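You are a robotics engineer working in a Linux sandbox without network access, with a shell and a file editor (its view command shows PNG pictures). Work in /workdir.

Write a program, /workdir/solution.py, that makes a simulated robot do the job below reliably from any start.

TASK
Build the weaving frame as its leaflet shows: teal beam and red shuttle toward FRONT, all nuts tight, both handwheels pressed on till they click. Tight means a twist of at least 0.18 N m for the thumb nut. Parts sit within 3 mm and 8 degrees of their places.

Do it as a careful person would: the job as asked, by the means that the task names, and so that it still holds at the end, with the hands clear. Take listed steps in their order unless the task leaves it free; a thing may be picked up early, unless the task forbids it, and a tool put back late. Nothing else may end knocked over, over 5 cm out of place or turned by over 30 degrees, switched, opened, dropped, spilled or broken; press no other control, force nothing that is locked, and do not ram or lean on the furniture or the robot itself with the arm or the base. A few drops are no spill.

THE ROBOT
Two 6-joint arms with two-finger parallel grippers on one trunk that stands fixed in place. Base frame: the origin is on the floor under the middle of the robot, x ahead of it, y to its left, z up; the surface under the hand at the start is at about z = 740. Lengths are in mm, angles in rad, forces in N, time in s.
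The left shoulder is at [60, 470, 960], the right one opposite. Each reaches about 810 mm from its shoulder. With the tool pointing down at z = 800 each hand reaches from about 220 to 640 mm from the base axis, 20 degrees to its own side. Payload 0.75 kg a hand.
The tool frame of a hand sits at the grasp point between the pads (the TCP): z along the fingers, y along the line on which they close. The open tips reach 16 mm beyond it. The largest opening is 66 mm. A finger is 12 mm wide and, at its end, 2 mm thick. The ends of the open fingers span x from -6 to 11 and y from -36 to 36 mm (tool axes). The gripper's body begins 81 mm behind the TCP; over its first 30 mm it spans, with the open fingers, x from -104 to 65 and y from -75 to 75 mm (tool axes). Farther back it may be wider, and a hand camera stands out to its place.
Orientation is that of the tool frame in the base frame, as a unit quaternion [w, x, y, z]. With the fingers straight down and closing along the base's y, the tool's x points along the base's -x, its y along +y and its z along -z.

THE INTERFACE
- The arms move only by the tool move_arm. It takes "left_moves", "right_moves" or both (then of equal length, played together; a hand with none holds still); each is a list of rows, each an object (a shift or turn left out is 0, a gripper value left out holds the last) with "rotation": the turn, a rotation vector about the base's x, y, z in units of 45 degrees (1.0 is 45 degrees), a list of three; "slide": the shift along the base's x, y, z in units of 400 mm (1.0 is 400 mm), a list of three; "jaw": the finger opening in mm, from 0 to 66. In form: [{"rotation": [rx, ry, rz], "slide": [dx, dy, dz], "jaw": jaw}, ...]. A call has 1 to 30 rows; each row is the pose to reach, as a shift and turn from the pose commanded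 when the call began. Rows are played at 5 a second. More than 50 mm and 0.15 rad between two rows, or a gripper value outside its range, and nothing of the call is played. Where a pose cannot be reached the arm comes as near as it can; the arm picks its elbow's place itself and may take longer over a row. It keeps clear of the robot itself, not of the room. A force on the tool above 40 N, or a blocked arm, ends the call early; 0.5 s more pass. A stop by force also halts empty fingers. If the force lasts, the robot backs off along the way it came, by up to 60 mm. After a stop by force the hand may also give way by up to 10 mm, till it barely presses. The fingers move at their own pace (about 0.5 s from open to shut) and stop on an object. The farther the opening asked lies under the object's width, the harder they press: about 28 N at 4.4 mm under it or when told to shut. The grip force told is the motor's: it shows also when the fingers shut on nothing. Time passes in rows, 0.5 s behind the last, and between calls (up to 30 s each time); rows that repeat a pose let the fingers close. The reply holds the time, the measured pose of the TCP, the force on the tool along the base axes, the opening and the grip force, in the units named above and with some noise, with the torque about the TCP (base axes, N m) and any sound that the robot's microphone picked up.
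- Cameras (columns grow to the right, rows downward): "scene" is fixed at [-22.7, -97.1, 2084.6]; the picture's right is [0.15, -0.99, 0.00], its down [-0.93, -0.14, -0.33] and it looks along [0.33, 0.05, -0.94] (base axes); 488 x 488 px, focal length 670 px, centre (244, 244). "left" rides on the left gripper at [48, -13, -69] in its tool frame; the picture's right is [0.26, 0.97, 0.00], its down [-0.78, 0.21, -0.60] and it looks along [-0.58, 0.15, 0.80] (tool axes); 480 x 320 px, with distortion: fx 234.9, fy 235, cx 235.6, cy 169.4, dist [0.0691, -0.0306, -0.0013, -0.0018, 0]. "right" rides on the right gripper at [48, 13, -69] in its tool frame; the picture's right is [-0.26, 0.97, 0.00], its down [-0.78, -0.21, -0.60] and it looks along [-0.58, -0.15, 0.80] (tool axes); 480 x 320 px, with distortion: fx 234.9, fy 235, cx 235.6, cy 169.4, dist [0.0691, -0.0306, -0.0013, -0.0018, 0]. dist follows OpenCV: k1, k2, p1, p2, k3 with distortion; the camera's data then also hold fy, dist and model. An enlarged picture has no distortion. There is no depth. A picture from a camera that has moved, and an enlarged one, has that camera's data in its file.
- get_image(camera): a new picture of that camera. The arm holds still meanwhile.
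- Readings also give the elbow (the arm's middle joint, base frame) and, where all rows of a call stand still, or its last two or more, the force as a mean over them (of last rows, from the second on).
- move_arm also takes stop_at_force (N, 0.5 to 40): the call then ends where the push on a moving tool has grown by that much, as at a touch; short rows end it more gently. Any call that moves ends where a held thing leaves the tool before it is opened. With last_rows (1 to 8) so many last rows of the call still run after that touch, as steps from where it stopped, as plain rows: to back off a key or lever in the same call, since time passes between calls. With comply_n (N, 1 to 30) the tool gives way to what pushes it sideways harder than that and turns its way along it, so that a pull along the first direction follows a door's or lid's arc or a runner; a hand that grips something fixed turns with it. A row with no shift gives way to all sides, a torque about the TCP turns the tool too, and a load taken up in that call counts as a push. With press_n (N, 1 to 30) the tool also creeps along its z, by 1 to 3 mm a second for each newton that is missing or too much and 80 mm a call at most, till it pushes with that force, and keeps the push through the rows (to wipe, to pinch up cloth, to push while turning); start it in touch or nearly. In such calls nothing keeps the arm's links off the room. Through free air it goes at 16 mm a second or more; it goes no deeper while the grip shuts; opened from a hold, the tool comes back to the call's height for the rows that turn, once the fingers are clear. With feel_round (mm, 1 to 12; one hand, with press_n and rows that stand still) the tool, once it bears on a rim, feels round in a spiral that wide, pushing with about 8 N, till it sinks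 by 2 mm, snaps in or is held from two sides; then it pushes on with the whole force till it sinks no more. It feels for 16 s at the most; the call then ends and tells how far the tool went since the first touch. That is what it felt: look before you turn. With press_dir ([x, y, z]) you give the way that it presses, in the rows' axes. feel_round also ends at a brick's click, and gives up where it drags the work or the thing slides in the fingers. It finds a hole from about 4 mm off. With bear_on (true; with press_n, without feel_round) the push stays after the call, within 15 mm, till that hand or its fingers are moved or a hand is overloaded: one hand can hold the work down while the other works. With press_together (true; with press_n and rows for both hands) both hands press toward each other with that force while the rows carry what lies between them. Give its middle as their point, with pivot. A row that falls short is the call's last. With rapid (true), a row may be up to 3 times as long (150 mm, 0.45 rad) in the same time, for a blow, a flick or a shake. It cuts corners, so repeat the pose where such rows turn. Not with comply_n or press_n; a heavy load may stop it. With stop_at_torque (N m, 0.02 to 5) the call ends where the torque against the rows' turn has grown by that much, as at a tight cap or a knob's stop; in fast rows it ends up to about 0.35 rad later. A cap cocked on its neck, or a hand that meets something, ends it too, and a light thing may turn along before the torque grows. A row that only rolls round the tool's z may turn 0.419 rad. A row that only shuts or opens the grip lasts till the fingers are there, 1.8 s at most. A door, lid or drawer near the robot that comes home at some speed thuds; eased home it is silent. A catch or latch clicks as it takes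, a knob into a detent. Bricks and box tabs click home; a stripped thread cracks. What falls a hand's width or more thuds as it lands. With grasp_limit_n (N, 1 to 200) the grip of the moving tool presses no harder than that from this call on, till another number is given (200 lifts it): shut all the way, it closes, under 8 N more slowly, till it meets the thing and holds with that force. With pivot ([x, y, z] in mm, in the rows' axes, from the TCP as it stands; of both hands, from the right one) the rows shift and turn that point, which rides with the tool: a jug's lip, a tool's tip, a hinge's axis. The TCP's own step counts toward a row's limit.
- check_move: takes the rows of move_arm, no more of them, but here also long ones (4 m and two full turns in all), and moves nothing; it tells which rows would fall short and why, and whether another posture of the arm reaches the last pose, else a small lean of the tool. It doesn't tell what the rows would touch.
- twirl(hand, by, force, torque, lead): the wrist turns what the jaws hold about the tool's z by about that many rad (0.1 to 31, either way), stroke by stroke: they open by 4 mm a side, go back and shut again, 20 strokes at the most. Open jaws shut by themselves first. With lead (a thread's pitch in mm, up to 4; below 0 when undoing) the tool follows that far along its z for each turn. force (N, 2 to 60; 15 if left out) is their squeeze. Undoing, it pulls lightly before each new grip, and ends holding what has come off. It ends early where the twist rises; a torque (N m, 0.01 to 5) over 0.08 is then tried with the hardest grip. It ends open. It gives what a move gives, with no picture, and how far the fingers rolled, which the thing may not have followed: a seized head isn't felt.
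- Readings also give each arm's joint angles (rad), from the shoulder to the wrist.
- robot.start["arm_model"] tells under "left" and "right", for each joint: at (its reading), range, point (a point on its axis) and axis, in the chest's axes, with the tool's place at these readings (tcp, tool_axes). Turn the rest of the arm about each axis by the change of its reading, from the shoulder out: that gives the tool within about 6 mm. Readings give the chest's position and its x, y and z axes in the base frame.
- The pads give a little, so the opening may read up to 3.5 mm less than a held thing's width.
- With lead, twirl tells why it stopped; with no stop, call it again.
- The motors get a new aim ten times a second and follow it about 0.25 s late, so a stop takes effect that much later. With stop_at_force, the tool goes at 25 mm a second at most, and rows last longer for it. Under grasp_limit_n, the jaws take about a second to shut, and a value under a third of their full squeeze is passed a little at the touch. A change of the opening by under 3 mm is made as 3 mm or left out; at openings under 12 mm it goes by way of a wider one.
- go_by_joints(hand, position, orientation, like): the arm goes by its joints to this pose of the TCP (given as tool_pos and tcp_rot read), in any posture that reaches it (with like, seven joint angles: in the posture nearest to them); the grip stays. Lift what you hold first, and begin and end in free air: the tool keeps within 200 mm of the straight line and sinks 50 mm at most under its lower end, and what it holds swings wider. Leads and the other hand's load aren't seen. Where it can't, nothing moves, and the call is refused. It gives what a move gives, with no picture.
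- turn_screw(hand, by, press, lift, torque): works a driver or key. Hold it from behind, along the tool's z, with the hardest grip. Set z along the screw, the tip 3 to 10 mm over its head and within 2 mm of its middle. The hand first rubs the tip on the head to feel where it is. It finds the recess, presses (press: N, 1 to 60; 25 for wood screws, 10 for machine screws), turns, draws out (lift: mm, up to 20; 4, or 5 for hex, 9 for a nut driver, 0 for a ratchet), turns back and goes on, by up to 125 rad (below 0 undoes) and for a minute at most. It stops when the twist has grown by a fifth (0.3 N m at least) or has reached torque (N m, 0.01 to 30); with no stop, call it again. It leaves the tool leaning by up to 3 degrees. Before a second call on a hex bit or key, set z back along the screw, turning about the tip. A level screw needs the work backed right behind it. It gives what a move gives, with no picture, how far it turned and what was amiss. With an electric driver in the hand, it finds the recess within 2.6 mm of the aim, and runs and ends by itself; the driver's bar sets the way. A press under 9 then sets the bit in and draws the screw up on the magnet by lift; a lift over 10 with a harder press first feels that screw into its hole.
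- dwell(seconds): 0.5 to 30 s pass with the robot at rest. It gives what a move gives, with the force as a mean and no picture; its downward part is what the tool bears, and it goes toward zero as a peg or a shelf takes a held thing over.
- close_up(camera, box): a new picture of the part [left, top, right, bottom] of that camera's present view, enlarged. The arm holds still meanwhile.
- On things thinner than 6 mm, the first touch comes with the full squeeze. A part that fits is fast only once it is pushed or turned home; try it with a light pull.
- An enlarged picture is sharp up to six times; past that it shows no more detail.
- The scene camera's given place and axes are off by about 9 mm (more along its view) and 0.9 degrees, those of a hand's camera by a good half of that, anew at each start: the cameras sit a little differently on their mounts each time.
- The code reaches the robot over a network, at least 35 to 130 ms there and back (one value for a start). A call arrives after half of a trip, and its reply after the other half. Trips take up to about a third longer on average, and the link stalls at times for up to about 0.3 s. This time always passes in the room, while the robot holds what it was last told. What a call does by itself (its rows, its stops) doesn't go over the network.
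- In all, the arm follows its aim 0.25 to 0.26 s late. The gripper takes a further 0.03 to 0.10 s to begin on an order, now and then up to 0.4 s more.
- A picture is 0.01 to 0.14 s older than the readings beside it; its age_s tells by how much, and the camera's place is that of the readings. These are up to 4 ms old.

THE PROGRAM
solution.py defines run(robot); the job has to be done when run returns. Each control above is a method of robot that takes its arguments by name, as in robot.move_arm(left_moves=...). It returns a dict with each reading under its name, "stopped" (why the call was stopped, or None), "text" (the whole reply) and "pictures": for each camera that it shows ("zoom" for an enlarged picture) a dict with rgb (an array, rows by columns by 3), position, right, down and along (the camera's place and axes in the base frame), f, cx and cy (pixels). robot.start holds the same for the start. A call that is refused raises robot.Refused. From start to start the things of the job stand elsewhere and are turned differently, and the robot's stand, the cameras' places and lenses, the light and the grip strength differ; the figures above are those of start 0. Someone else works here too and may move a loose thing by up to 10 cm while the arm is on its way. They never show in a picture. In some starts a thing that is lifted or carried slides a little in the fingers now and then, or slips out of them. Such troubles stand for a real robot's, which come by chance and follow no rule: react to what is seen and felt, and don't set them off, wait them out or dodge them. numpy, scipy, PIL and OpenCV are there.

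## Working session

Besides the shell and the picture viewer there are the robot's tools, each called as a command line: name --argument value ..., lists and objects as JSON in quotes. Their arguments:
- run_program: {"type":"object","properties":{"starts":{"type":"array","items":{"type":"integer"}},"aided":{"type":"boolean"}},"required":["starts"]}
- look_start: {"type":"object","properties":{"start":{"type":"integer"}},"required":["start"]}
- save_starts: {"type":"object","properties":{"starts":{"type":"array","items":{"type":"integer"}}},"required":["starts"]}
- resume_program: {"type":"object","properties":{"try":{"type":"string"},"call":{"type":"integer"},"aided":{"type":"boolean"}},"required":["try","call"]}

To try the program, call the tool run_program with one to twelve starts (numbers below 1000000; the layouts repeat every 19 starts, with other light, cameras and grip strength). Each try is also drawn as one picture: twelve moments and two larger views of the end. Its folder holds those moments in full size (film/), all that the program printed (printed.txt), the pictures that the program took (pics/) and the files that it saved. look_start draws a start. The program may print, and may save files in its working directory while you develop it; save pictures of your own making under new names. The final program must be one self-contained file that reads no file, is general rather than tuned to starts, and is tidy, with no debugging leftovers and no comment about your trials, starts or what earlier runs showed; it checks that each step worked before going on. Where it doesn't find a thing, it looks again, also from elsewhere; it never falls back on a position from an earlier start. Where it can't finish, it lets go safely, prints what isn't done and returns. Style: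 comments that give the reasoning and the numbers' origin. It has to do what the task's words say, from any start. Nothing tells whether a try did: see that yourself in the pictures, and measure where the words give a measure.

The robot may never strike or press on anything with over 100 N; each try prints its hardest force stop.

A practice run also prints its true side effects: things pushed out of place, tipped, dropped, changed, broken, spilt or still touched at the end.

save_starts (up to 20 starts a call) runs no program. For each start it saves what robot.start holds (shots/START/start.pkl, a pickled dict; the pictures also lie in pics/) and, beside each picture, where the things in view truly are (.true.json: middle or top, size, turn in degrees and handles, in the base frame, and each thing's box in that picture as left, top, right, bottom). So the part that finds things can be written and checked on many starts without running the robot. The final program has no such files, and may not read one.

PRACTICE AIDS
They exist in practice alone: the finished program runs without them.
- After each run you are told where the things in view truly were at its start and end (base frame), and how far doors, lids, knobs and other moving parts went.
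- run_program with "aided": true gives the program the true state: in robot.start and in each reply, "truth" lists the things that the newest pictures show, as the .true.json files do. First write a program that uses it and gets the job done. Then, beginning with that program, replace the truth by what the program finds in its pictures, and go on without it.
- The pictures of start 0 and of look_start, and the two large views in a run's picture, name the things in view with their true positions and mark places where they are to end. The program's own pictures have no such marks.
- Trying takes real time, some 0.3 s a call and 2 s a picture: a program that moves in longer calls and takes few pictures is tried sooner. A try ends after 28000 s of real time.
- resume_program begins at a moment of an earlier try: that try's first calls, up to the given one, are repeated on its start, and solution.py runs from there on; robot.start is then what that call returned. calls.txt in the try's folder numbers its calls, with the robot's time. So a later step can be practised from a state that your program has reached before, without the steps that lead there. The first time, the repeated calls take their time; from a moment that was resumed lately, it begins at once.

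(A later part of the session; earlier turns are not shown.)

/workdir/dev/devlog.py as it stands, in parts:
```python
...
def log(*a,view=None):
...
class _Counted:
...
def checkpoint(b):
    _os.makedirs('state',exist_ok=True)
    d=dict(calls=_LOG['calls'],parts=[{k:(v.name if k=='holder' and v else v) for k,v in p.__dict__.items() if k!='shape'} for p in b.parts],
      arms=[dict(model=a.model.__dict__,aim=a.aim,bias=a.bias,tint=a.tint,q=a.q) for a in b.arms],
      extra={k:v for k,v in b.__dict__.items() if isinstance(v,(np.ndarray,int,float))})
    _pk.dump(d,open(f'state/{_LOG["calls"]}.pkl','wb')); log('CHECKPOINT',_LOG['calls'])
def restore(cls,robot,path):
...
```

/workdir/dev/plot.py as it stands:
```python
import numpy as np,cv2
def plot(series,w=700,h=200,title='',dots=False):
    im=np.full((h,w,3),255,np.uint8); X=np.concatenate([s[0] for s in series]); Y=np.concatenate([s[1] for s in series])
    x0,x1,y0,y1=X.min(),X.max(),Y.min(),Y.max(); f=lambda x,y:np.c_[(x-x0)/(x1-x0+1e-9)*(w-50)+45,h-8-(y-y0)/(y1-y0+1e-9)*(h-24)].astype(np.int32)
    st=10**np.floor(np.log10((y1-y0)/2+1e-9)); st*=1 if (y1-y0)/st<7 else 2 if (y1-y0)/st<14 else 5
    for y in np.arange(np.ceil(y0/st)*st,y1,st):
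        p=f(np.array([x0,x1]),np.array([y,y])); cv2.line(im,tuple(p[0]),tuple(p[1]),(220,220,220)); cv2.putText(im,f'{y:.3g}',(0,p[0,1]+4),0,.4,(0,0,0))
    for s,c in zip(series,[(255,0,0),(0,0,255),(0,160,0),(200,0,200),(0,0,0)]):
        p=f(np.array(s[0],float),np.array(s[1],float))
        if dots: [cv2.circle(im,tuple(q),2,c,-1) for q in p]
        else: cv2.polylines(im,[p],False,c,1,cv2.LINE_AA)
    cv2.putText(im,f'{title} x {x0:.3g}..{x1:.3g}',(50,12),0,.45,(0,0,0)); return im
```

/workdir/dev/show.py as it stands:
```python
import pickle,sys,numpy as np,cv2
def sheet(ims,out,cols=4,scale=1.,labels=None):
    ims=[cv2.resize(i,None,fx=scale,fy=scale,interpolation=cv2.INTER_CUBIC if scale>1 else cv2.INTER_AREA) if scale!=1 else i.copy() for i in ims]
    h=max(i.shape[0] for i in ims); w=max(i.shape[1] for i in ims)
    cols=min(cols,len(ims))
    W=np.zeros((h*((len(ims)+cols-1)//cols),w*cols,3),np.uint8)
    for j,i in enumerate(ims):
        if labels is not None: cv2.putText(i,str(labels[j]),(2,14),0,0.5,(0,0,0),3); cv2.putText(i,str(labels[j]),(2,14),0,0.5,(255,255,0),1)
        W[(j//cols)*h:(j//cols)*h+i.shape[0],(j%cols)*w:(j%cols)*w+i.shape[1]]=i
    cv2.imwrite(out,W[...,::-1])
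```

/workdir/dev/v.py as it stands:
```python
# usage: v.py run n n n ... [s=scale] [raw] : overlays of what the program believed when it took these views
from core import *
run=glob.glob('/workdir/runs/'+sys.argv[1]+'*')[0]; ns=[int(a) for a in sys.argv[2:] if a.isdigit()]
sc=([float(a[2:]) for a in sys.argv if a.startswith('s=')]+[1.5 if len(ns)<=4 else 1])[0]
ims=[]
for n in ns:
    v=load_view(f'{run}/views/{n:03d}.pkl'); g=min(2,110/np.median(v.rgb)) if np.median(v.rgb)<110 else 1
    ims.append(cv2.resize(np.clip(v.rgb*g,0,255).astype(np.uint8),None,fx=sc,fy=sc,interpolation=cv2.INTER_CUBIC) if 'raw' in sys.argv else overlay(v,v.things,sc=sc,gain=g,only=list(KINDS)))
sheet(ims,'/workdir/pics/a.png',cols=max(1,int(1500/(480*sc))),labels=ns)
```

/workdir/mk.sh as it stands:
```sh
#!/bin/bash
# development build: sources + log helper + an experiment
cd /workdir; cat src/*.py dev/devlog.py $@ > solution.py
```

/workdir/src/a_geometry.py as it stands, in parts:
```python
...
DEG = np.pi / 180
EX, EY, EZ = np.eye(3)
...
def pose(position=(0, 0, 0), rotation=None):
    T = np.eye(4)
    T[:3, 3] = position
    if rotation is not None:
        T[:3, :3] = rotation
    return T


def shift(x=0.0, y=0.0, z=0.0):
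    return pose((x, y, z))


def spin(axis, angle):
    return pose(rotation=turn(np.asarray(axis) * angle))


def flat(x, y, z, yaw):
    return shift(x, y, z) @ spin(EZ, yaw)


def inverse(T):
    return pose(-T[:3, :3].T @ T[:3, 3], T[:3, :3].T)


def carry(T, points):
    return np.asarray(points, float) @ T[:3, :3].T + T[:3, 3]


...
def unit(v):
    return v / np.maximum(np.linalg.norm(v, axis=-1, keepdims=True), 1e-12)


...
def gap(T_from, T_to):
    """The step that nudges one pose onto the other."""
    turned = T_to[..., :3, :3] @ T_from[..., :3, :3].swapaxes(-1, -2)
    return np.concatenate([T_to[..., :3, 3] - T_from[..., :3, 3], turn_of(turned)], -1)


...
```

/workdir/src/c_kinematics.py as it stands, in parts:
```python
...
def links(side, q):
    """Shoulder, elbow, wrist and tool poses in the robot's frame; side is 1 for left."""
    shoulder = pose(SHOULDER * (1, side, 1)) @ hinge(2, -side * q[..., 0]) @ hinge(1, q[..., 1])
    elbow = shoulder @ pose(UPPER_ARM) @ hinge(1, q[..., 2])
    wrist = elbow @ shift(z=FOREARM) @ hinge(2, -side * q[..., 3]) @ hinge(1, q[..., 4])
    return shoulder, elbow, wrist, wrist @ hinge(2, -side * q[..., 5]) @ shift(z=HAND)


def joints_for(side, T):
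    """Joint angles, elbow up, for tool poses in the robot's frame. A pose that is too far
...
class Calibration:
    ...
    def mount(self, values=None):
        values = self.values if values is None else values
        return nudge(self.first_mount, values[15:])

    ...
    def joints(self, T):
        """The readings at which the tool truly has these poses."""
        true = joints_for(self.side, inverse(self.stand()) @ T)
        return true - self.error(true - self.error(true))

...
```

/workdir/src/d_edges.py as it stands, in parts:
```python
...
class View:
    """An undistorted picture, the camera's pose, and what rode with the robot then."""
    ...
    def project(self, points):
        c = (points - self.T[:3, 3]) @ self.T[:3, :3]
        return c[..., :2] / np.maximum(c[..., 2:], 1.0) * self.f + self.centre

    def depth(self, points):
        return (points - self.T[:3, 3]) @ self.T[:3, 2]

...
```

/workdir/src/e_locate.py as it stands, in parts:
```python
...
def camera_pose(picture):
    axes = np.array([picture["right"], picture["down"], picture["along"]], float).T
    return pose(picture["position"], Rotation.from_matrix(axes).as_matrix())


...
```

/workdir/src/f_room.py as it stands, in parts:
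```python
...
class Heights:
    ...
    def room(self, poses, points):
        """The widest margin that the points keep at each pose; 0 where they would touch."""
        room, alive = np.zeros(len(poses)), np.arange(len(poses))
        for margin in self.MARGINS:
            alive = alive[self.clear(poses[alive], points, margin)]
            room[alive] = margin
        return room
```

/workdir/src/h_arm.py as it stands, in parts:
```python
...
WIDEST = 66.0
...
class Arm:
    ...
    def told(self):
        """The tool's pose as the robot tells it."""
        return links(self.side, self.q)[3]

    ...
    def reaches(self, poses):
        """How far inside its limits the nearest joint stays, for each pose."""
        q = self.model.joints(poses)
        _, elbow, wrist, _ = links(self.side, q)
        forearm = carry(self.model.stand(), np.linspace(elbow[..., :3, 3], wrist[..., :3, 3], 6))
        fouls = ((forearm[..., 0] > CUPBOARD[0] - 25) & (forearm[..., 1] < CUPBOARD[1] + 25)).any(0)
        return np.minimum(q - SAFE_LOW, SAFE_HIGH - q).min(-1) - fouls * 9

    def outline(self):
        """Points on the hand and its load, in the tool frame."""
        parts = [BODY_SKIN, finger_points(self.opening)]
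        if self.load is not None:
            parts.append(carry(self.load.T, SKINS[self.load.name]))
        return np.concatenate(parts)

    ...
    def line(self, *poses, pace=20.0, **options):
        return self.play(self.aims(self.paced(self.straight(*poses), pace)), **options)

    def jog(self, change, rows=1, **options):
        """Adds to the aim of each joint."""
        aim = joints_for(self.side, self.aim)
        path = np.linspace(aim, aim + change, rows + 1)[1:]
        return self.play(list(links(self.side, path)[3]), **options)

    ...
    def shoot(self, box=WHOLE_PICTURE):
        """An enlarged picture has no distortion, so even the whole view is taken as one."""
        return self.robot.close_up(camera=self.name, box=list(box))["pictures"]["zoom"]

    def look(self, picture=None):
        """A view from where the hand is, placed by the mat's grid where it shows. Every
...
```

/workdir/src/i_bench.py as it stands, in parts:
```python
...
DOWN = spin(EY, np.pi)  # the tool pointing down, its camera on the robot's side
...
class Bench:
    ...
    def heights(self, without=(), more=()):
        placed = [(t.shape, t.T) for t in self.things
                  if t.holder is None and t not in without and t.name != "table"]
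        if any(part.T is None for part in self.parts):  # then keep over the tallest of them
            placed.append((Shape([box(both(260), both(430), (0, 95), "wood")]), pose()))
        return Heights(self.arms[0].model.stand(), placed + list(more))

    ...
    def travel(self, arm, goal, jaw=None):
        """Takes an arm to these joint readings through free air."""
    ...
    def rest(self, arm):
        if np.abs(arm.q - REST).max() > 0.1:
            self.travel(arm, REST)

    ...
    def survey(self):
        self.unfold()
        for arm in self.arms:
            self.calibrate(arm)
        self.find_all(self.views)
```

View /workdir/pics/a.png

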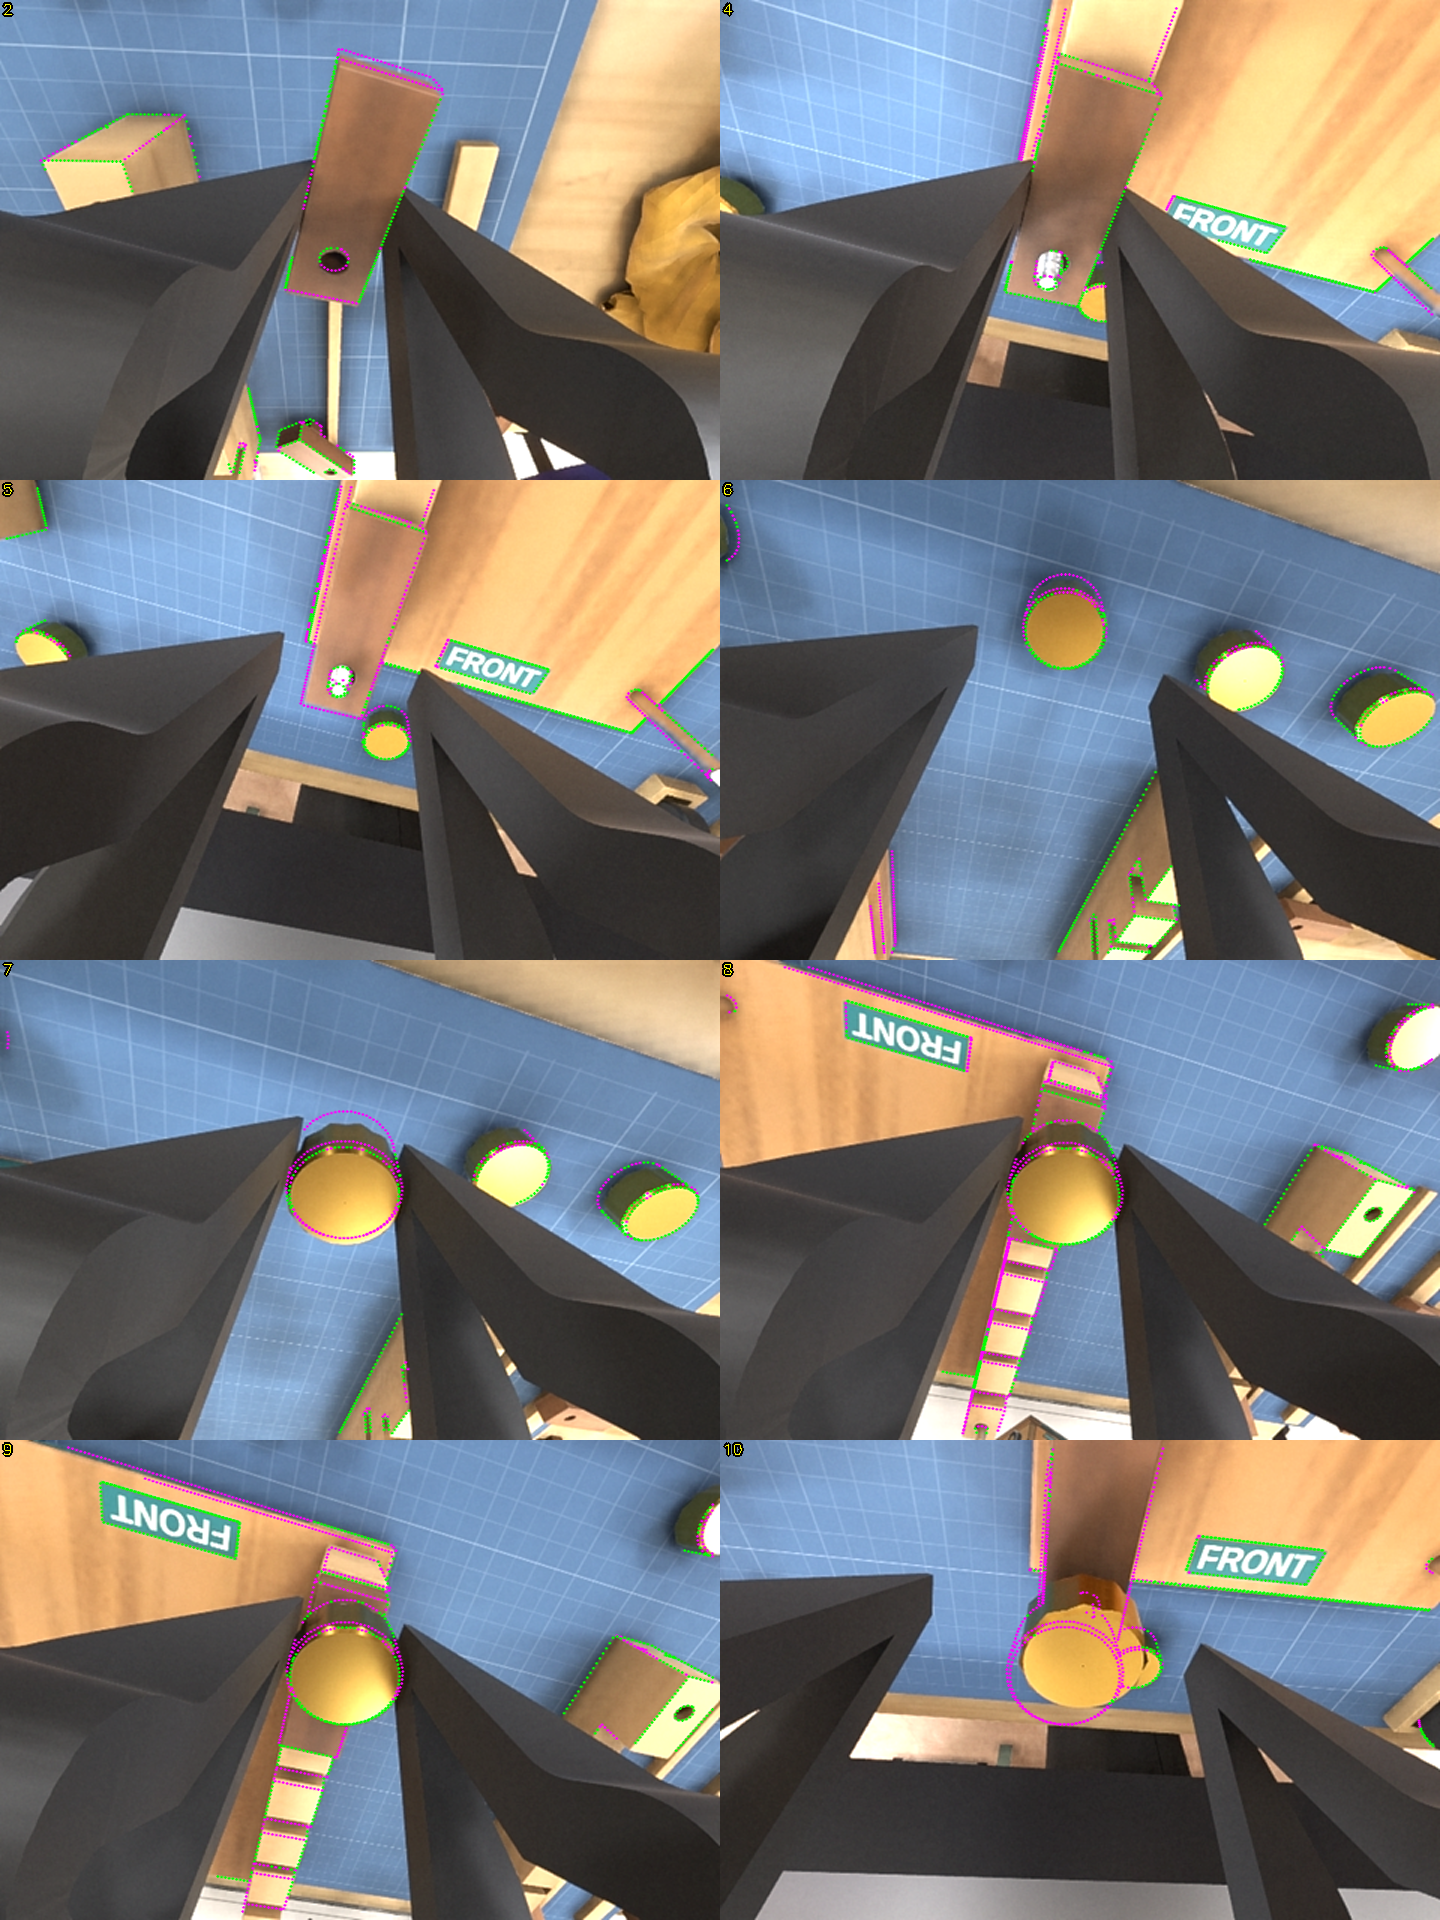

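```bash
cd /workdir && cat > dev/e19.py <<'EOF'
def run(robot):
    b=restore(Bench,_Counted(robot),'/workdir/runs/019_start8/state/154.pkl'); r=b.robot
    arm=b.arms[0]; nut=arm.load; nut.holder=arm.load=None; nut.T=b.base.T@shift(-95,70,77.5); arm.aim=arm.told
    arm.line(shift(z=50)@arm.tool)
    def zoom(p,half,name):
        v=b.look(arm); c=v.project(np.array(p,float)); h=half*v.f/v.depth(np.array(p,float))
        pic=arm.shoot([c[0]-1.5*h,c[1]-h,c[0]+1.5*h,c[1]+h]); z=View(pic,v.T@inverse(camera_pose(arm.shoot()))@camera_pose(pic),arm.tint); log(name,view=z)
    # low view from the robot's side
    for tgt,d,yaw,lean in (((-60,70,86),120,0,35),((-125,208,8),130,-20,38)):
        R=spin(EZ,yaw*DEG)@spin(EY,-lean*DEG)@DOWN
        spot=carry(arm.model.mount(),unit(np.array([0,-0.3,1]))*d)
        T=R.copy(); T[:3,3]=np.array(tgt)-R[:3,:3]@spot
        log(T,arm.reaches(T[None]),b.heights().room(T[None],arm.outline()))
        b.travel(arm,arm.model.joints(T),WIDEST); zoom(tgt,22,'nut')
EOF
./mk.sh dev/x.py dev/e19.py
```

```text
(no output)
```

resume_program --try "019_start8" --call 154

```text
start 8: the program crashed; ended at 219 s after 3 calls; force stops 0; side effects: none; picture: runs/020_start8/film.png
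truly, at the start (base frame, mm): frame base middle [415.0, 20.0, 790.0], turned -90.0 degrees; frame side middle [420.0, 175.0, 771.0], turned -91.0 degrees; frame side middle [420.0, 237.0, 771.0], turned -89.0 degrees; teal cloth beam middle [407.0, -232.0, 771.0], turned 0.0 degrees; cream warp beam middle [473.0, -232.0, 771.0], turned 0.0 degrees; bearing cap middle [320.0, 298.0, 760.0], turned -103.0 degrees; bearing cap middle [505.0, 404.0, 750.0], turned 76.0 degrees; bearing cap middle [397.0, 361.0, 760.0], turned 168.0 degrees; bearing cap middle [523.0, 290.0, 759.0], turned -51.0 degrees; heddle middle [528.0, -225.0, 796.0], turned -90.0 degrees; shed stick middle [352.0, -225.0, 773.0], turned -90.0 degrees; red stick shuttle middle [305.0, -225.0, 773.0], turned -90.0 degrees; handwheel middle [246.0, -130.0, 772.0], turned -161.0 degrees; handwheel middle [246.0, -200.0, 772.0], turned -161.0 degrees; thumb nut middle [255.0, 290.0, 757.0], turned -90.0 degrees; thumb nut middle [255.0, 228.0, 757.0], turned -90.0 degrees
truly, at the end (base frame, mm): frame base middle [415.0, 19.0, 790.0], turned -90.0 degrees; frame side middle [414.0, 88.0, 787.0], turned -90.0 degrees; frame side middle [420.0, 237.0, 771.0], turned -89.0 degrees; teal cloth beam middle [407.0, -232.0, 771.0], turned 0.0 degrees; cream warp beam middle [473.0, -232.0, 771.0], turned 0.0 degrees; bearing cap middle [334.0, 88.0, 813.0], turned 90.0 degrees; bearing cap middle [505.0, 404.0, 750.0], turned 76.0 degrees; bearing cap middle [397.0, 361.0, 760.0], turned 168.0 degrees; bearing cap middle [523.0, 290.0, 759.0], turned -51.0 degrees; heddle middle [528.0, -225.0, 796.0], turned -90.0 degrees; shed stick middle [352.0, -225.0, 773.0], turned -90.0 degrees; red stick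 shuttle middle [305.0, -225.0, 773.0], turned -90.0 degrees; handwheel middle [246.0, -130.0, 772.0], turned -161.0 degrees; handwheel middle [246.0, -200.0, 772.0], turned -161.0 degrees; thumb nut middle [255.0, 290.0, 757.0], turned -90.0 degrees; thumb nut middle [319.0, 88.0, 835.0], turned -83.0 degrees
Traceback (most recent call last):
  File "solution.py", line 1670, in run
    b.travel(arm,arm.model.joints(T),WIDEST); zoom(tgt,22,'nut')
    ~~~~~~~~^^^^^^^^^^^^^^^^^^^^^^^^^^^^^^^^
  File "solution.py", line 1466, in travel
    raise Trouble(f"the {arm.name} arm was held up on its way")
<run_path>.Trouble: the left arm was held up on its way
```

```bash
cd /workdir && cat runs/020_start8/log.txt; python3 dev/v.py 020 2 4 s=1.5 raw; cp pics/a.png pics/b.png; python3 dev/v.py 020 2 4 s=1.5; python3 -c "
import cv2,numpy as np
cv2.imwrite('pics/a.png',np.r_[cv2.imread('pics/b.png'),cv2.imread('pics/a.png')])"
```

```text
[155 211s 170] [[ -0.82   0.     0.57 -84.85]
 [  0.     1.     0.    70.11]
 [ -0.57   0.    -0.82 126.86]
 [  0.     0.     0.     1.  ]] [0.56] [12.]
[157 219s 177]    travel left [ 1.23  0.38  1.82 -0.7   0.96  1.65] [ -4.82  -3.01  -0.35 -44.13 -38.66 -18.34]
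[157 219s 177] travel clock: 219.3
left_tool_pos: [303.4, 98.7, 874.2]
left_tcp_rot: [0.279, 0.0, 0.96, 0.039]
left_ft_force: [2.0, -4.0, -0.9]
left_wrist_torque: [0.0, 0.02, 0.02]
left_width: 66.0
left_finger_force: 0.0
left_joint angles: [1.23, 0.377, 0.0, 1.813, -0.703, 0.956, 1.649]
left_elbow: [114.9, 314.1, 1216.9] [-0.02  0.02 -0.05  0.07  0.05 -0.08]Traceback (most recent call last):
  File "/workdir/dev/v.py", line 7, in <module>
    v=load_view(f'{run}/views/{n:03d}.pkl'); g=min(2,110/np.median(v.rgb)) if np.median(v.rgb)<110 else 1
  File "/workdir/dev/core.py", line 9, in load_view
    d=pickle.load(open(path,'rb')); d['rgb']=cv2.imdecode(d['rgb'],1) if d['rgb'].ndim<3 else d['rgb']; v=View(dict(rgb=d['rgb'],f=d['f'],cx=d['centre'][0]+.5,cy=d['centre'][1]+.5),d['T'],d['tint'])
                  ~~~~^^^^^^^^^^^
FileNotFoundError: [Errno 2] No such file or directory: '/workdir/runs/020_start8/views/002.pkl'
Traceback (most recent call last):
  File "/workdir/dev/v.py", line 7, in <module>
    v=load_view(f'{run}/views/{n:03d}.pkl'); g=min(2,110/np.median(v.rgb)) if np.median(v.rgb)<110 else 1
  File "/workdir/dev/core.py", line 9, in load_view
    d=pickle.load(open(path,'rb')); d['rgb']=cv2.imdecode(d['rgb'],1) if d['rgb'].ndim<3 else d['rgb']; v=View(dict(rgb=d['rgb'],f=d['f'],cx=d['centre'][0]+.5,cy=d['centre'][1]+.5),d['T'],d['tint'])
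                  ~~~~^^^^^^^^^^^
FileNotFoundError: [Errno 2] No such file or directory: '/workdir/runs/020_start8/views/002.pkl'
```

View /workdir/pics/a.png

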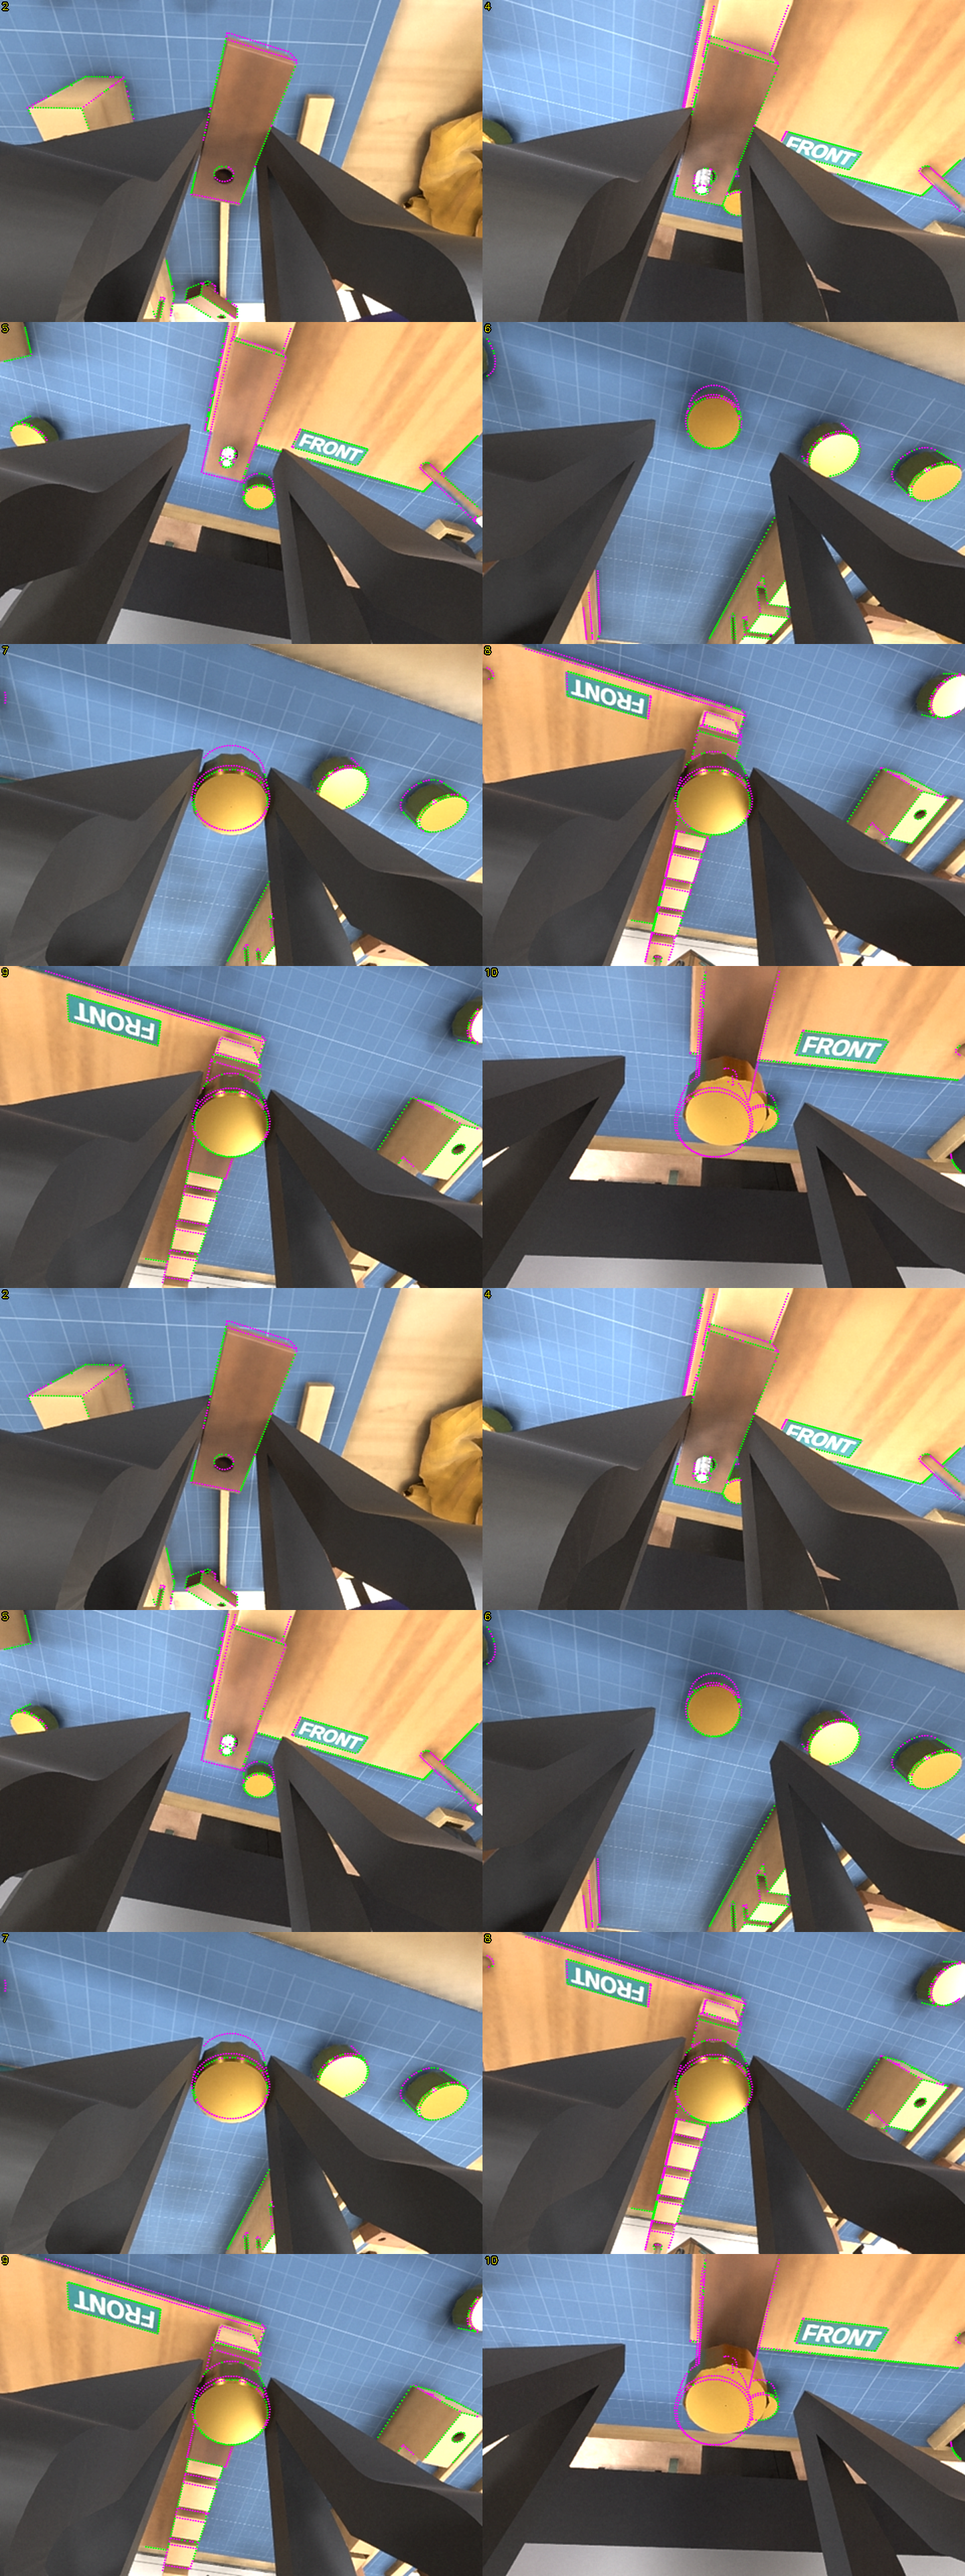

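```bash
cd /workdir && cat > dev/e20.py <<'EOF'
def run(robot):
    b=Bench(_Counted(robot)); _LOG['bench']=b; D=[]
    old=Arm.note
    def note(self,reply):
        r=old(self,reply); D.append((self.side,self.aim.copy(),self.q.copy(),reply[self.name+'_ft_force'],reply[self.name+'_wrist_torque'],self.told,getattr(self,'lastaims',None))); return r
    Arm.note=note
    oldrows=Arm.rows
    def rows(self,aims,jaw=None): self.lastaims=np.array([self.aim]+list(aims)); return oldrows(self,aims,jaw)
    Arm.rows=rows
    D0=[(a.side,a.told,a.q,robot.start[a.name+'_ft_force'],robot.start[a.name+'_wrist_torque']) for a in b.arms]
    for a in b.arms: a.aim=pose(a.told[:3,3]+[0,0,3],DOWN[:3,:3])
    b.survey(); checkpoint(b)
    rng=np.random.default_rng(1)
    for arm in b.arms:
        b.rest(arm.other); n=0
        while n<14:
            T=flat(rng.uniform(-170,150),arm.side*rng.uniform(-50,380),rng.uniform(115,150),rng.uniform(-2,2))@spin(EY,-rng.uniform(0,.8))@DOWN
            if arm.reaches(T[None])[0]<.02 or b.heights().room(T[None],arm.outline())[0]<12: continue
            n+=1; b.travel(arm,arm.model.joints(T))
            for k in range(2): arm.jog(rng.choice([-1,1],6)*.035,2)
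    _pk.dump((D0,D),open('D.pkl','wb'))
    arm=b.arms[0]; b.rest(arm.other)
    def zoom(p,half,name):
        v=b.look(arm); c=v.project(np.array(p,float)); h=half*v.f/v.depth(np.array(p,float))
        pic=arm.shoot([c[0]-1.5*h,c[1]-h,c[0]+1.5*h,c[1]+h]); z=View(pic,v.T@inverse(camera_pose(arm.shoot()))@camera_pose(pic),arm.tint); log(name,view=z)
    for tgt,d,yaw,lean in (((-125,208,8),150,0,35),):
        R=spin(EZ,yaw*DEG)@spin(EY,-lean*DEG)@DOWN
        spot=carry(arm.model.mount(),unit(np.array([0,-0.3,1]))*d)
        T=R.copy(); T[:3,3]=np.array(tgt)-R[:3,:3]@spot
        log(T,arm.reaches(T[None]),b.heights().room(T[None],arm.outline()))
        if arm.reaches(T[None])[0]>0 and b.heights().room(T[None],arm.outline())[0]>=6: b.travel(arm,arm.model.joints(T),WIDEST); zoom(tgt,22,'nut')
EOF
./mk.sh dev/x.py dev/e20.py
```

```text
(no output)
```

run_program --starts '[0,7,13]'

```text
start 0: the program ran to its end; ended at 263 s after 136 calls; force stops 0; side effects: none; picture: runs/021_start0/film.png
truly, at the start (base frame, mm): frame base middle [515.0, -30.0, 790.0], turned -90.0 degrees; frame side middle [520.0, 125.0, 771.0], turned -91.0 degrees; frame side middle [520.0, 187.0, 771.0], turned -89.0 degrees; teal cloth beam middle [507.0, -282.0, 771.0], turned 0.0 degrees; cream warp beam middle [573.0, -282.0, 771.0], turned 0.0 degrees; bearing cap middle [462.0, 250.0, 760.0], turned 6.0 degrees; bearing cap middle [563.0, 339.0, 754.0], turned 9.0 degrees; bearing cap middle [549.0, 87.0, 756.0], turned -85.0 degrees; bearing cap middle [611.0, 277.0, 760.0], turned 0.0 degrees; heddle middle [628.0, -275.0, 796.0], turned -90.0 degrees; shed stick middle [452.0, -275.0, 773.0], turned -90.0 degrees; red stick shuttle middle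 [405.0, -275.0, 773.0], turned -90.0 degrees; handwheel middle [346.0, -180.0, 772.0], turned -161.0 degrees; handwheel middle [346.0, -250.0, 772.0], turned -161.0 degrees; thumb nut middle [355.0, 240.0, 757.0], turned -90.0 degrees; thumb nut middle [355.0, 178.0, 757.0], turned -90.0 degrees
truly, at the end (base frame, mm): frame base middle [515.0, -30.0, 790.0], turned -90.0 degrees; frame side middle [520.0, 125.0, 771.0], turned -91.0 degrees; frame side middle [520.0, 187.0, 771.0], turned -89.0 degrees; teal cloth beam middle [507.0, -282.0, 771.0], turned 0.0 degrees; cream warp beam middle [573.0, -282.0, 771.0], turned 0.0 degrees; bearing cap middle [462.0, 250.0, 760.0], turned 6.0 degrees; bearing cap middle [563.0, 339.0, 754.0], turned 9.0 degrees; bearing cap middle [549.0, 87.0, 756.0], turned -85.0 degrees; bearing cap middle [611.0, 277.0, 760.0], turned 0.0 degrees; heddle middle [628.0, -275.0, 796.0], turned -90.0 degrees; shed stick middle [452.0, -275.0, 773.0], turned -90.0 degrees; red stick shuttle middle [405.0, -275.0, 773.0], turned -90.0 degrees; handwheel middle [346.0, -180.0, 772.0], turned -161.0 degrees; handwheel middle [346.0, -250.0, 772.0], turned -161.0 degrees; thumb nut middle [355.0, 240.0, 757.0], turned -90.0 degrees; thumb nut middle [355.0, 178.0, 757.0], turned -90.0 degrees

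start 7: the program ran to its end; ended at 268 s after 135 calls; force stops 0; side effects: none; picture: runs/021_start7/film.png
truly, at the start (base frame, mm): frame base middle [453.0, 2.0, 790.0], turned 92.0 degrees; frame side middle [470.0, 175.0, 771.0], turned -91.0 degrees; frame side middle [453.0, 220.0, 771.0], turned 93.0 degrees; teal cloth beam middle [457.0, -232.0, 771.0], turned 0.0 degrees; cream warp beam middle [523.0, -232.0, 771.0], turned 0.0 degrees; bearing cap middle [304.0, 348.0, 756.0], turned 74.0 degrees; bearing cap middle [426.0, 366.0, 759.0], turned 104.0 degrees; bearing cap middle [518.0, 275.0, 756.0], turned 96.0 degrees; bearing cap middle [587.0, 300.0, 760.0], turned 32.0 degrees; heddle middle [578.0, -225.0, 796.0], turned -90.0 degrees; shed stick middle [402.0, -225.0, 773.0], turned -90.0 degrees; red stick shuttle middle [355.0, -225.0, 773.0], turned -90.0 degrees; handwheel middle [296.0, -130.0, 772.0], turned -161.0 degrees; handwheel middle [296.0, -200.0, 772.0], turned -161.0 degrees; thumb nut middle [305.0, 290.0, 757.0], turned -90.0 degrees; thumb nut middle [301.0, 243.0, 757.0], turned 119.0 degrees
truly, at the end (base frame, mm): frame base middle [453.0, 2.0, 790.0], turned 92.0 degrees; frame side middle [470.0, 175.0, 771.0], turned -91.0 degrees; frame side middle [453.0, 220.0, 771.0], turned 93.0 degrees; teal cloth beam middle [457.0, -232.0, 771.0], turned 0.0 degrees; cream warp beam middle [523.0, -232.0, 771.0], turned 0.0 degrees; bearing cap middle [304.0, 348.0, 756.0], turned 74.0 degrees; bearing cap middle [426.0, 366.0, 759.0], turned 104.0 degrees; bearing cap middle [518.0, 275.0, 756.0], turned 96.0 degrees; bearing cap middle [587.0, 300.0, 760.0], turned 32.0 degrees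; heddle middle [578.0, -225.0, 796.0], turned -90.0 degrees; shed stick middle [402.0, -225.0, 773.0], turned -90.0 degrees; red stick shuttle middle [355.0, -225.0, 773.0], turned -90.0 degrees; handwheel middle [296.0, -130.0, 772.0], turned -161.0 degrees; handwheel middle [296.0, -200.0, 772.0], turned -161.0 degrees; thumb nut middle [305.0, 290.0, 757.0], turned -90.0 degrees; thumb nut middle [301.0, 243.0, 757.0], turned 119.0 degrees

start 13: the program ran to its end; ended at 254 s after 136 calls; force stops 0; side effects: none; picture: runs/021_start13/film.png
truly, at the start (base frame, mm): frame base middle [515.0, -130.0, 790.0], turned -90.0 degrees; frame side middle [498.0, 12.0, 771.0], turned -96.0 degrees; frame side middle [520.0, 87.0, 771.0], turned -89.0 degrees; teal cloth beam middle [507.0, -382.0, 771.0], turned 0.0 degrees; cream warp beam middle [573.0, -382.0, 771.0], turned 0.0 degrees; bearing cap middle [452.0, 246.0, 747.0], turned 81.0 degrees; bearing cap middle [466.0, 163.0, 759.0], turned 109.0 degrees; bearing cap middle [385.0, 186.0, 756.0], turned -120.0 degrees; bearing cap middle [639.0, 186.0, 758.0], turned -64.0 degrees; heddle middle [628.0, -375.0, 796.0], turned -90.0 degrees; shed stick middle [452.0, -375.0, 773.0], turned -90.0 degrees; red stick shuttle middle [405.0, -375.0, 773.0], turned -90.0 degrees; handwheel middle [346.0, -280.0, 772.0], turned -161.0 degrees; handwheel middle [346.0, -350.0, 772.0], turned -161.0 degrees; thumb nut middle [355.0, 140.0, 757.0], turned -90.0 degrees; thumb nut middle [355.0, 78.0, 757.0], turned -90.0 degrees
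truly, at the end (base frame, mm): frame base middle [515.0, -130.0, 790.0], turned -90.0 degrees; frame side middle [498.0, 12.0, 771.0], turned -96.0 degrees; frame side middle [520.0, 87.0, 771.0], turned -89.0 degrees; teal cloth beam middle [507.0, -382.0, 771.0], turned 0.0 degrees; cream warp beam middle [573.0, -382.0, 771.0], turned 0.0 degrees; bearing cap middle [452.0, 246.0, 747.0], turned 81.0 degrees; bearing cap middle [466.0, 163.0, 759.0], turned 109.0 degrees; bearing cap middle [385.0, 186.0, 756.0], turned -120.0 degrees; bearing cap middle [639.0, 186.0, 758.0], turned -64.0 degrees; heddle middle [628.0, -375.0, 796.0], turned -90.0 degrees; shed stick middle [452.0, -375.0, 773.0], turned -90.0 degrees; red stick shuttle middle [405.0, -375.0, 773.0], turned -90.0 degrees; handwheel middle [346.0, -280.0, 772.0], turned -161.0 degrees; handwheel middle [346.0, -350.0, 772.0], turned -161.0 degrees; thumb nut middle [418.0, 120.0, 757.0], turned -89.0 degrees; thumb nut middle [355.0, 78.0, 757.0], turned -90.0 degrees
```

```bash
cd /workdir && cat > dev/t27.py <<'EOF'
from core import *
from plot import plot
from scipy.optimize import least_squares
def jac(side,q):
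    T=links(side,q)[3]; return gap(T,links(side,q+1e-5*np.eye(6))[3]).T/1e-5
def grav(q):
    up=np.sin(q[:,1]+.2); fo=np.sin(q[:,1]+q[:,2]); Ts=[links(1,x) for x in q]
    # torque of a unit weight at a point of the hand about each joint
    def lever(p):
        out=[]
        for x in q:
            z=lambda y:(links(1,y)[3]@np.r_[p,1])[2]
            out.append([(z(x+1e-5*e)-z(x))/1e-5 for e in np.eye(6)])
        return np.array(out)
    return up,fo,lever([0,0,-100.]),lever([-100,0,-100.])
ims=[]
for st in (0,7,13):
  D0,D=pickle.load(open(f'/workdir/runs/021_start{st}/D.pkl','rb'))
  for side in (1,-1):
    d=[x for x in D if x[0]==side and x[6] is not None]
    q=np.array([x[2] for x in d]); aim=np.array([joints_for(side,x[1]) for x in d]); u=(aim-q)*1e3
    tau=np.array([jac(side,x[2]).T@np.r_[np.array(x[3])/1e3,x[4]] for x in d])
    dirs=[]
    for x in d:
        p=joints_for(side,x[6]); s=np.zeros(6)
        for a,b_ in zip(p,p[1:]): s=np.clip(s+(b_-a)/.012,-1,1)
        dirs.append(s)
    dirs=np.array(dirs); up,fo,l1,l2=grav(q)
    print('start',st,side,len(d),'initial',gap(D0[side<0][1],pose(D0[side<0][1][:3,3],DOWN[:3,:3]))[3:].round(3))
    for j in range(6):
        ok=np.abs(dirs[:,j])>.99
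        X=np.c_[np.ones(len(q)),dirs[:,j]]
        if j==1: X=np.c_[X,up,fo,l1[:,j]/100]
        if j==2: X=np.c_[X,fo,l1[:,j]/100]
        if j>2: X=np.c_[X,l1[:,j]/100,l2[:,j]/100]
        c=np.linalg.lstsq(X[ok],u[ok,j],rcond=None)[0]; r=u[ok,j]-X[ok]@c
        X2=X.copy(); X2[:,1]=tau[:,j]; c2=np.linalg.lstsq(X2,u[:,j],rcond=None)[0]; r2=u[:,j]-X2@c2
        print('  ',j,ok.sum(),c.round(1),'rms',r.std().round(1),'| tau',c2.round(1),r2.std().round(1),'tau/dir',(tau[ok,j]*dirs[ok,j]).mean().round(2))
        if st==0: ims.append(plot([(q[dirs[:,j]*s>.99,[0,1,1,3,4,5][j]],u[dirs[:,j]*s>.99,j]) for s in (1,-1)],480,200,f'{side} q{j}',True))
sheet(ims,'/workdir/pics/a.png',cols=3)
EOF
python3 dev/t27.py; grep -h found runs/021*/log.txt | awk '{print $5,$6,$7}' | tr '\n' ';'; tail -3 runs/021_start0/log.txt
```

```text
start 0 1 57 initial [-0.014 -0.017  0.005]
   0 51 [-0.4  3.1] rms 3.1 | tau [-0.2 -1.5] 4.3 tau/dir -0.07
   1 53 [ 65.7  13.9 -36.1 -86.8  -3.4] rms 5.7 | tau [ 44.4  -3.9   2.  -44.6   4.8] 14.0 tau/dir -0.03
   2 52 [-61.3   7.7 118.9  10.8] rms 12.1 | tau [-59.6  -5.9 109.4   8.5] 12.6 tau/dir -1.12
   3 49 [ -2.7   2.2  58.1 -10. ] rms 7.6 | tau [-3.1  8.7 54.5 -8.1] 7.5 tau/dir 0.0
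   4 53 [-22.5   1.8   4.6   0.5] rms 7.7 | tau [-22.4  -1.2  14.5  -2. ] 7.9 tau/dir 0.04
   5 54 [ 6.5 11.5  0.  47.8] rms 13.3 | tau [   7.2 -184.9    0.    49.5] 14.5 tau/dir -0.04
start 0 -1 54 initial [ 0.015 -0.017 -0.003]
   0 50 [1.2 5.5] rms 2.5 | tau [ 1.3 -1.1] 5.9 tau/dir -0.04
   1 51 [ 50.2  13.6 -34.2 -70.3  -4. ] rms 4.8 | tau [  1.   -2.  -48.  -36.5 -10.3] 13.3 tau/dir 0.04
   2 51 [-50.    9.  118.3  18.2] rms 9.0 | tau [-44.8  -6.2 115.2  18.8] 9.7 tau/dir -1.15
   3 47 [ 2.4  4.4 16.5  3.1] rms 4.9 | tau [ 1.6 -1.1 27.4 -0.3] 6.0 tau/dir -0.03
   4 51 [-16.4   1.1  -3.2  -0.4] rms 6.0 | tau [-16.4  -0.7  -8.1   1.6] 6.3 tau/dir 0.19
   5 50 [ 7.3  6.2  0.  44.2] rms 8.2 | tau [  7.3 -90.3   0.   37.2] 9.1 tau/dir -0.03
start 7 1 59 initial [-0.016 -0.015  0.004]
   0 52 [-0.6  4.1] rms 2.6 | tau [ 0.1 -0.9] 4.7 tau/dir -0.01
   1 53 [ 43.4  12.   13.3 -18.5  10.3] rms 3.4 | tau [21.1 -6.6 47.9 23.4 17.5] 11.0 tau/dir -0.05
   2 54 [-35.7   8.1  35.7  -2.2] rms 4.8 | tau [-39.4  -6.9  41.6  -1.8] 5.6 tau/dir -1.01
   3 53 [-0.9  3.4 16.  -1.7] rms 2.9 | tau [-1.2 -4.8 23.  -2.8] 4.2 tau/dir -0.02
   4 53 [-17.1   1.9   5.1   0.6] rms 4.4 | tau [-17.2   0.7   6.    0.6] 4.8 tau/dir 0.25
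   5 56 [ 5.   6.7  0.  36. ] rms 5.2 | tau [   4.7 -105.7    0.    35.2] 6.7 tau/dir -0.04
start 7 -1 55 initial [ 0.02  -0.011 -0.006]
   0 52 [0.1 4.1] rms 2.0 | tau [ 0.2 -3.8] 4.5 tau/dir -0.06
   1 50 [ 49.3  14.4   1.3 -40.3   4.4] rms 5.1 | tau [-11.7  -8.6  25.6  38.3   9.2] 12.5 tau/dir -0.07
   2 52 [26.2  5.9  0.3 11.3] rms 9.5 | tau [23.  -5.8 18.8 15.7] 9.2 tau/dir -1.05
   3 47 [-1.1  2.6 24.6 -2.7] rms 5.8 | tau [-1.3  6.8 30.6 -3.8] 5.7 tau/dir -0.0
   4 52 [-14.    3.6   2.5  -2. ] rms 7.5 | tau [-13.2   1.    1.6   0.4] 8.4 tau/dir 0.25
   5 52 [ 6.9  6.5  0.  36.7] rms 6.9 | tau [  7.1 -96.2   0.   44.7] 8.3 tau/dir -0.04
start 13 1 56 initial [-0.02  -0.014  0.006]
   0 53 [-0.1  5.5] rms 1.6 | tau [ 0.7 -4.1] 5.4 tau/dir -0.08
   1 52 [ 79.3  14.2 -10.4 -66.7   4.9] rms 5.9 | tau [ 53.5  -8.8  11.8 -38.4   7.5] 13.8 tau/dir -0.11
   2 53 [-68.9   1.7  66.9  -6.3] rms 15.5 | tau [-75.7  -3.4  73.8  -6.5] 14.8 tau/dir -0.94
   3 49 [ 0.5  0.6 32.7 -0.6] rms 6.1 | tau [ 0.4  9.6 33.2 -0.8] 5.6 tau/dir -0.01
   4 53 [-23.6  -0.4  29.8  -4.9] rms 9.4 | tau [-23.4  -4.2  24.3  -3.6] 8.6 tau/dir -0.02
   5 53 [ 8.8  6.1  0.  26.1] rms 11.6 | tau [  8.2 -73.2   0.   16.2] 12.1 tau/dir -0.04
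start 13 -1 55 initial [ 0.01  -0.02  -0.004]
   0 51 [1. 5.] rms 2.1 | tau [ 1.4 -5.6] 5.1 tau/dir -0.1
   1 51 [ 27.3  13.4 -16.9 -34.4   0.8] rms 3.2 | tau [ 43.6  -3.4  12.7 -25.9   9.7] 13.1 tau/dir -0.09
   2 51 [-24.2   8.1  32.4   0.7] rms 4.5 | tau [-14.7  -6.5  27.    2.3] 4.4 tau/dir -1.09
   3 47 [-1.2  4.1 28.  -1.2] rms 4.6 | tau [-0.9  4.3 34.5 -1.8] 5.6 tau/dir -0.03
   4 51 [-12.6   2.8  10.5  -0.7] rms 4.0 | tau [-12.7   0.5   9.1   0.7] 4.9 tau/dir 0.13
   5 52 [ 7.8  8.5  0.  39.6] rms 7.7 | tau [   7.9 -101.     0.    32. ] 9.9 tau/dir -0.04
base 0.81 [35.1;side 0.89 [;side 0.89 [;teal beam 0.67;cream beam 0.88;heddle 0.7 [;shuttle 0.66 [;shed stick 0.74;wheel 0.75 [-133.9;wheel 0.65 [-134.;nut 0.78 [-124.9;nut 0.75 [-125.;nut 0.75 [-124.9;nut 0.73 [-111.9;cap 0.97 [131.2;cap 0.92 [;cap 0.91 [-18.2;cap 0.86 [;base 0.79 [35.1;side 0.94 [;side 0.91 [;teal beam 0.73;cream beam 0.88;heddle 0.73 [;shuttle 0.64 [;shed stick 0.75;wheel 0.67 [-134.1;wheel 0.67 [-134.1;nut 0.79 [-110.8;nut 0.79 [-125.;nut 0.78 [-124.9;nut 0.75 [-124.9;cap 0.92 [-95.2;cap 0.9 [159.2;cap 0.76 [-14.2;cap 0.6 [-28.4;base 0.8 [;side 0.94 [;side 0.87 [;teal beam 0.68;cream beam 0.85;heddle 0.6 [;shuttle 0.63 [;shed stick 0.9;wheel 0.61 [-133.9;wheel 0.57 [-134.;nut 0.83 [-124.9;nut 0.8 [-125.;nut 0.78 [-124.9;nut 0.75 [-129.;cap 1.04 [;cap 0.98 [-125.4;cap 0.93 [156.6;cap 0.91 [;[133 262s 229]    travel left [ 1.13  0.32  2.21 -1.08  0.64  2.04] [ -1.63  -3.11  -3.43 -12.14  -1.03  -1.45]
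[134 262s 230] #17 look left True [-0.3  0.1  0.1 -0.7  0.5 -0.6] 0
[136 262s 232] #18 nut
```

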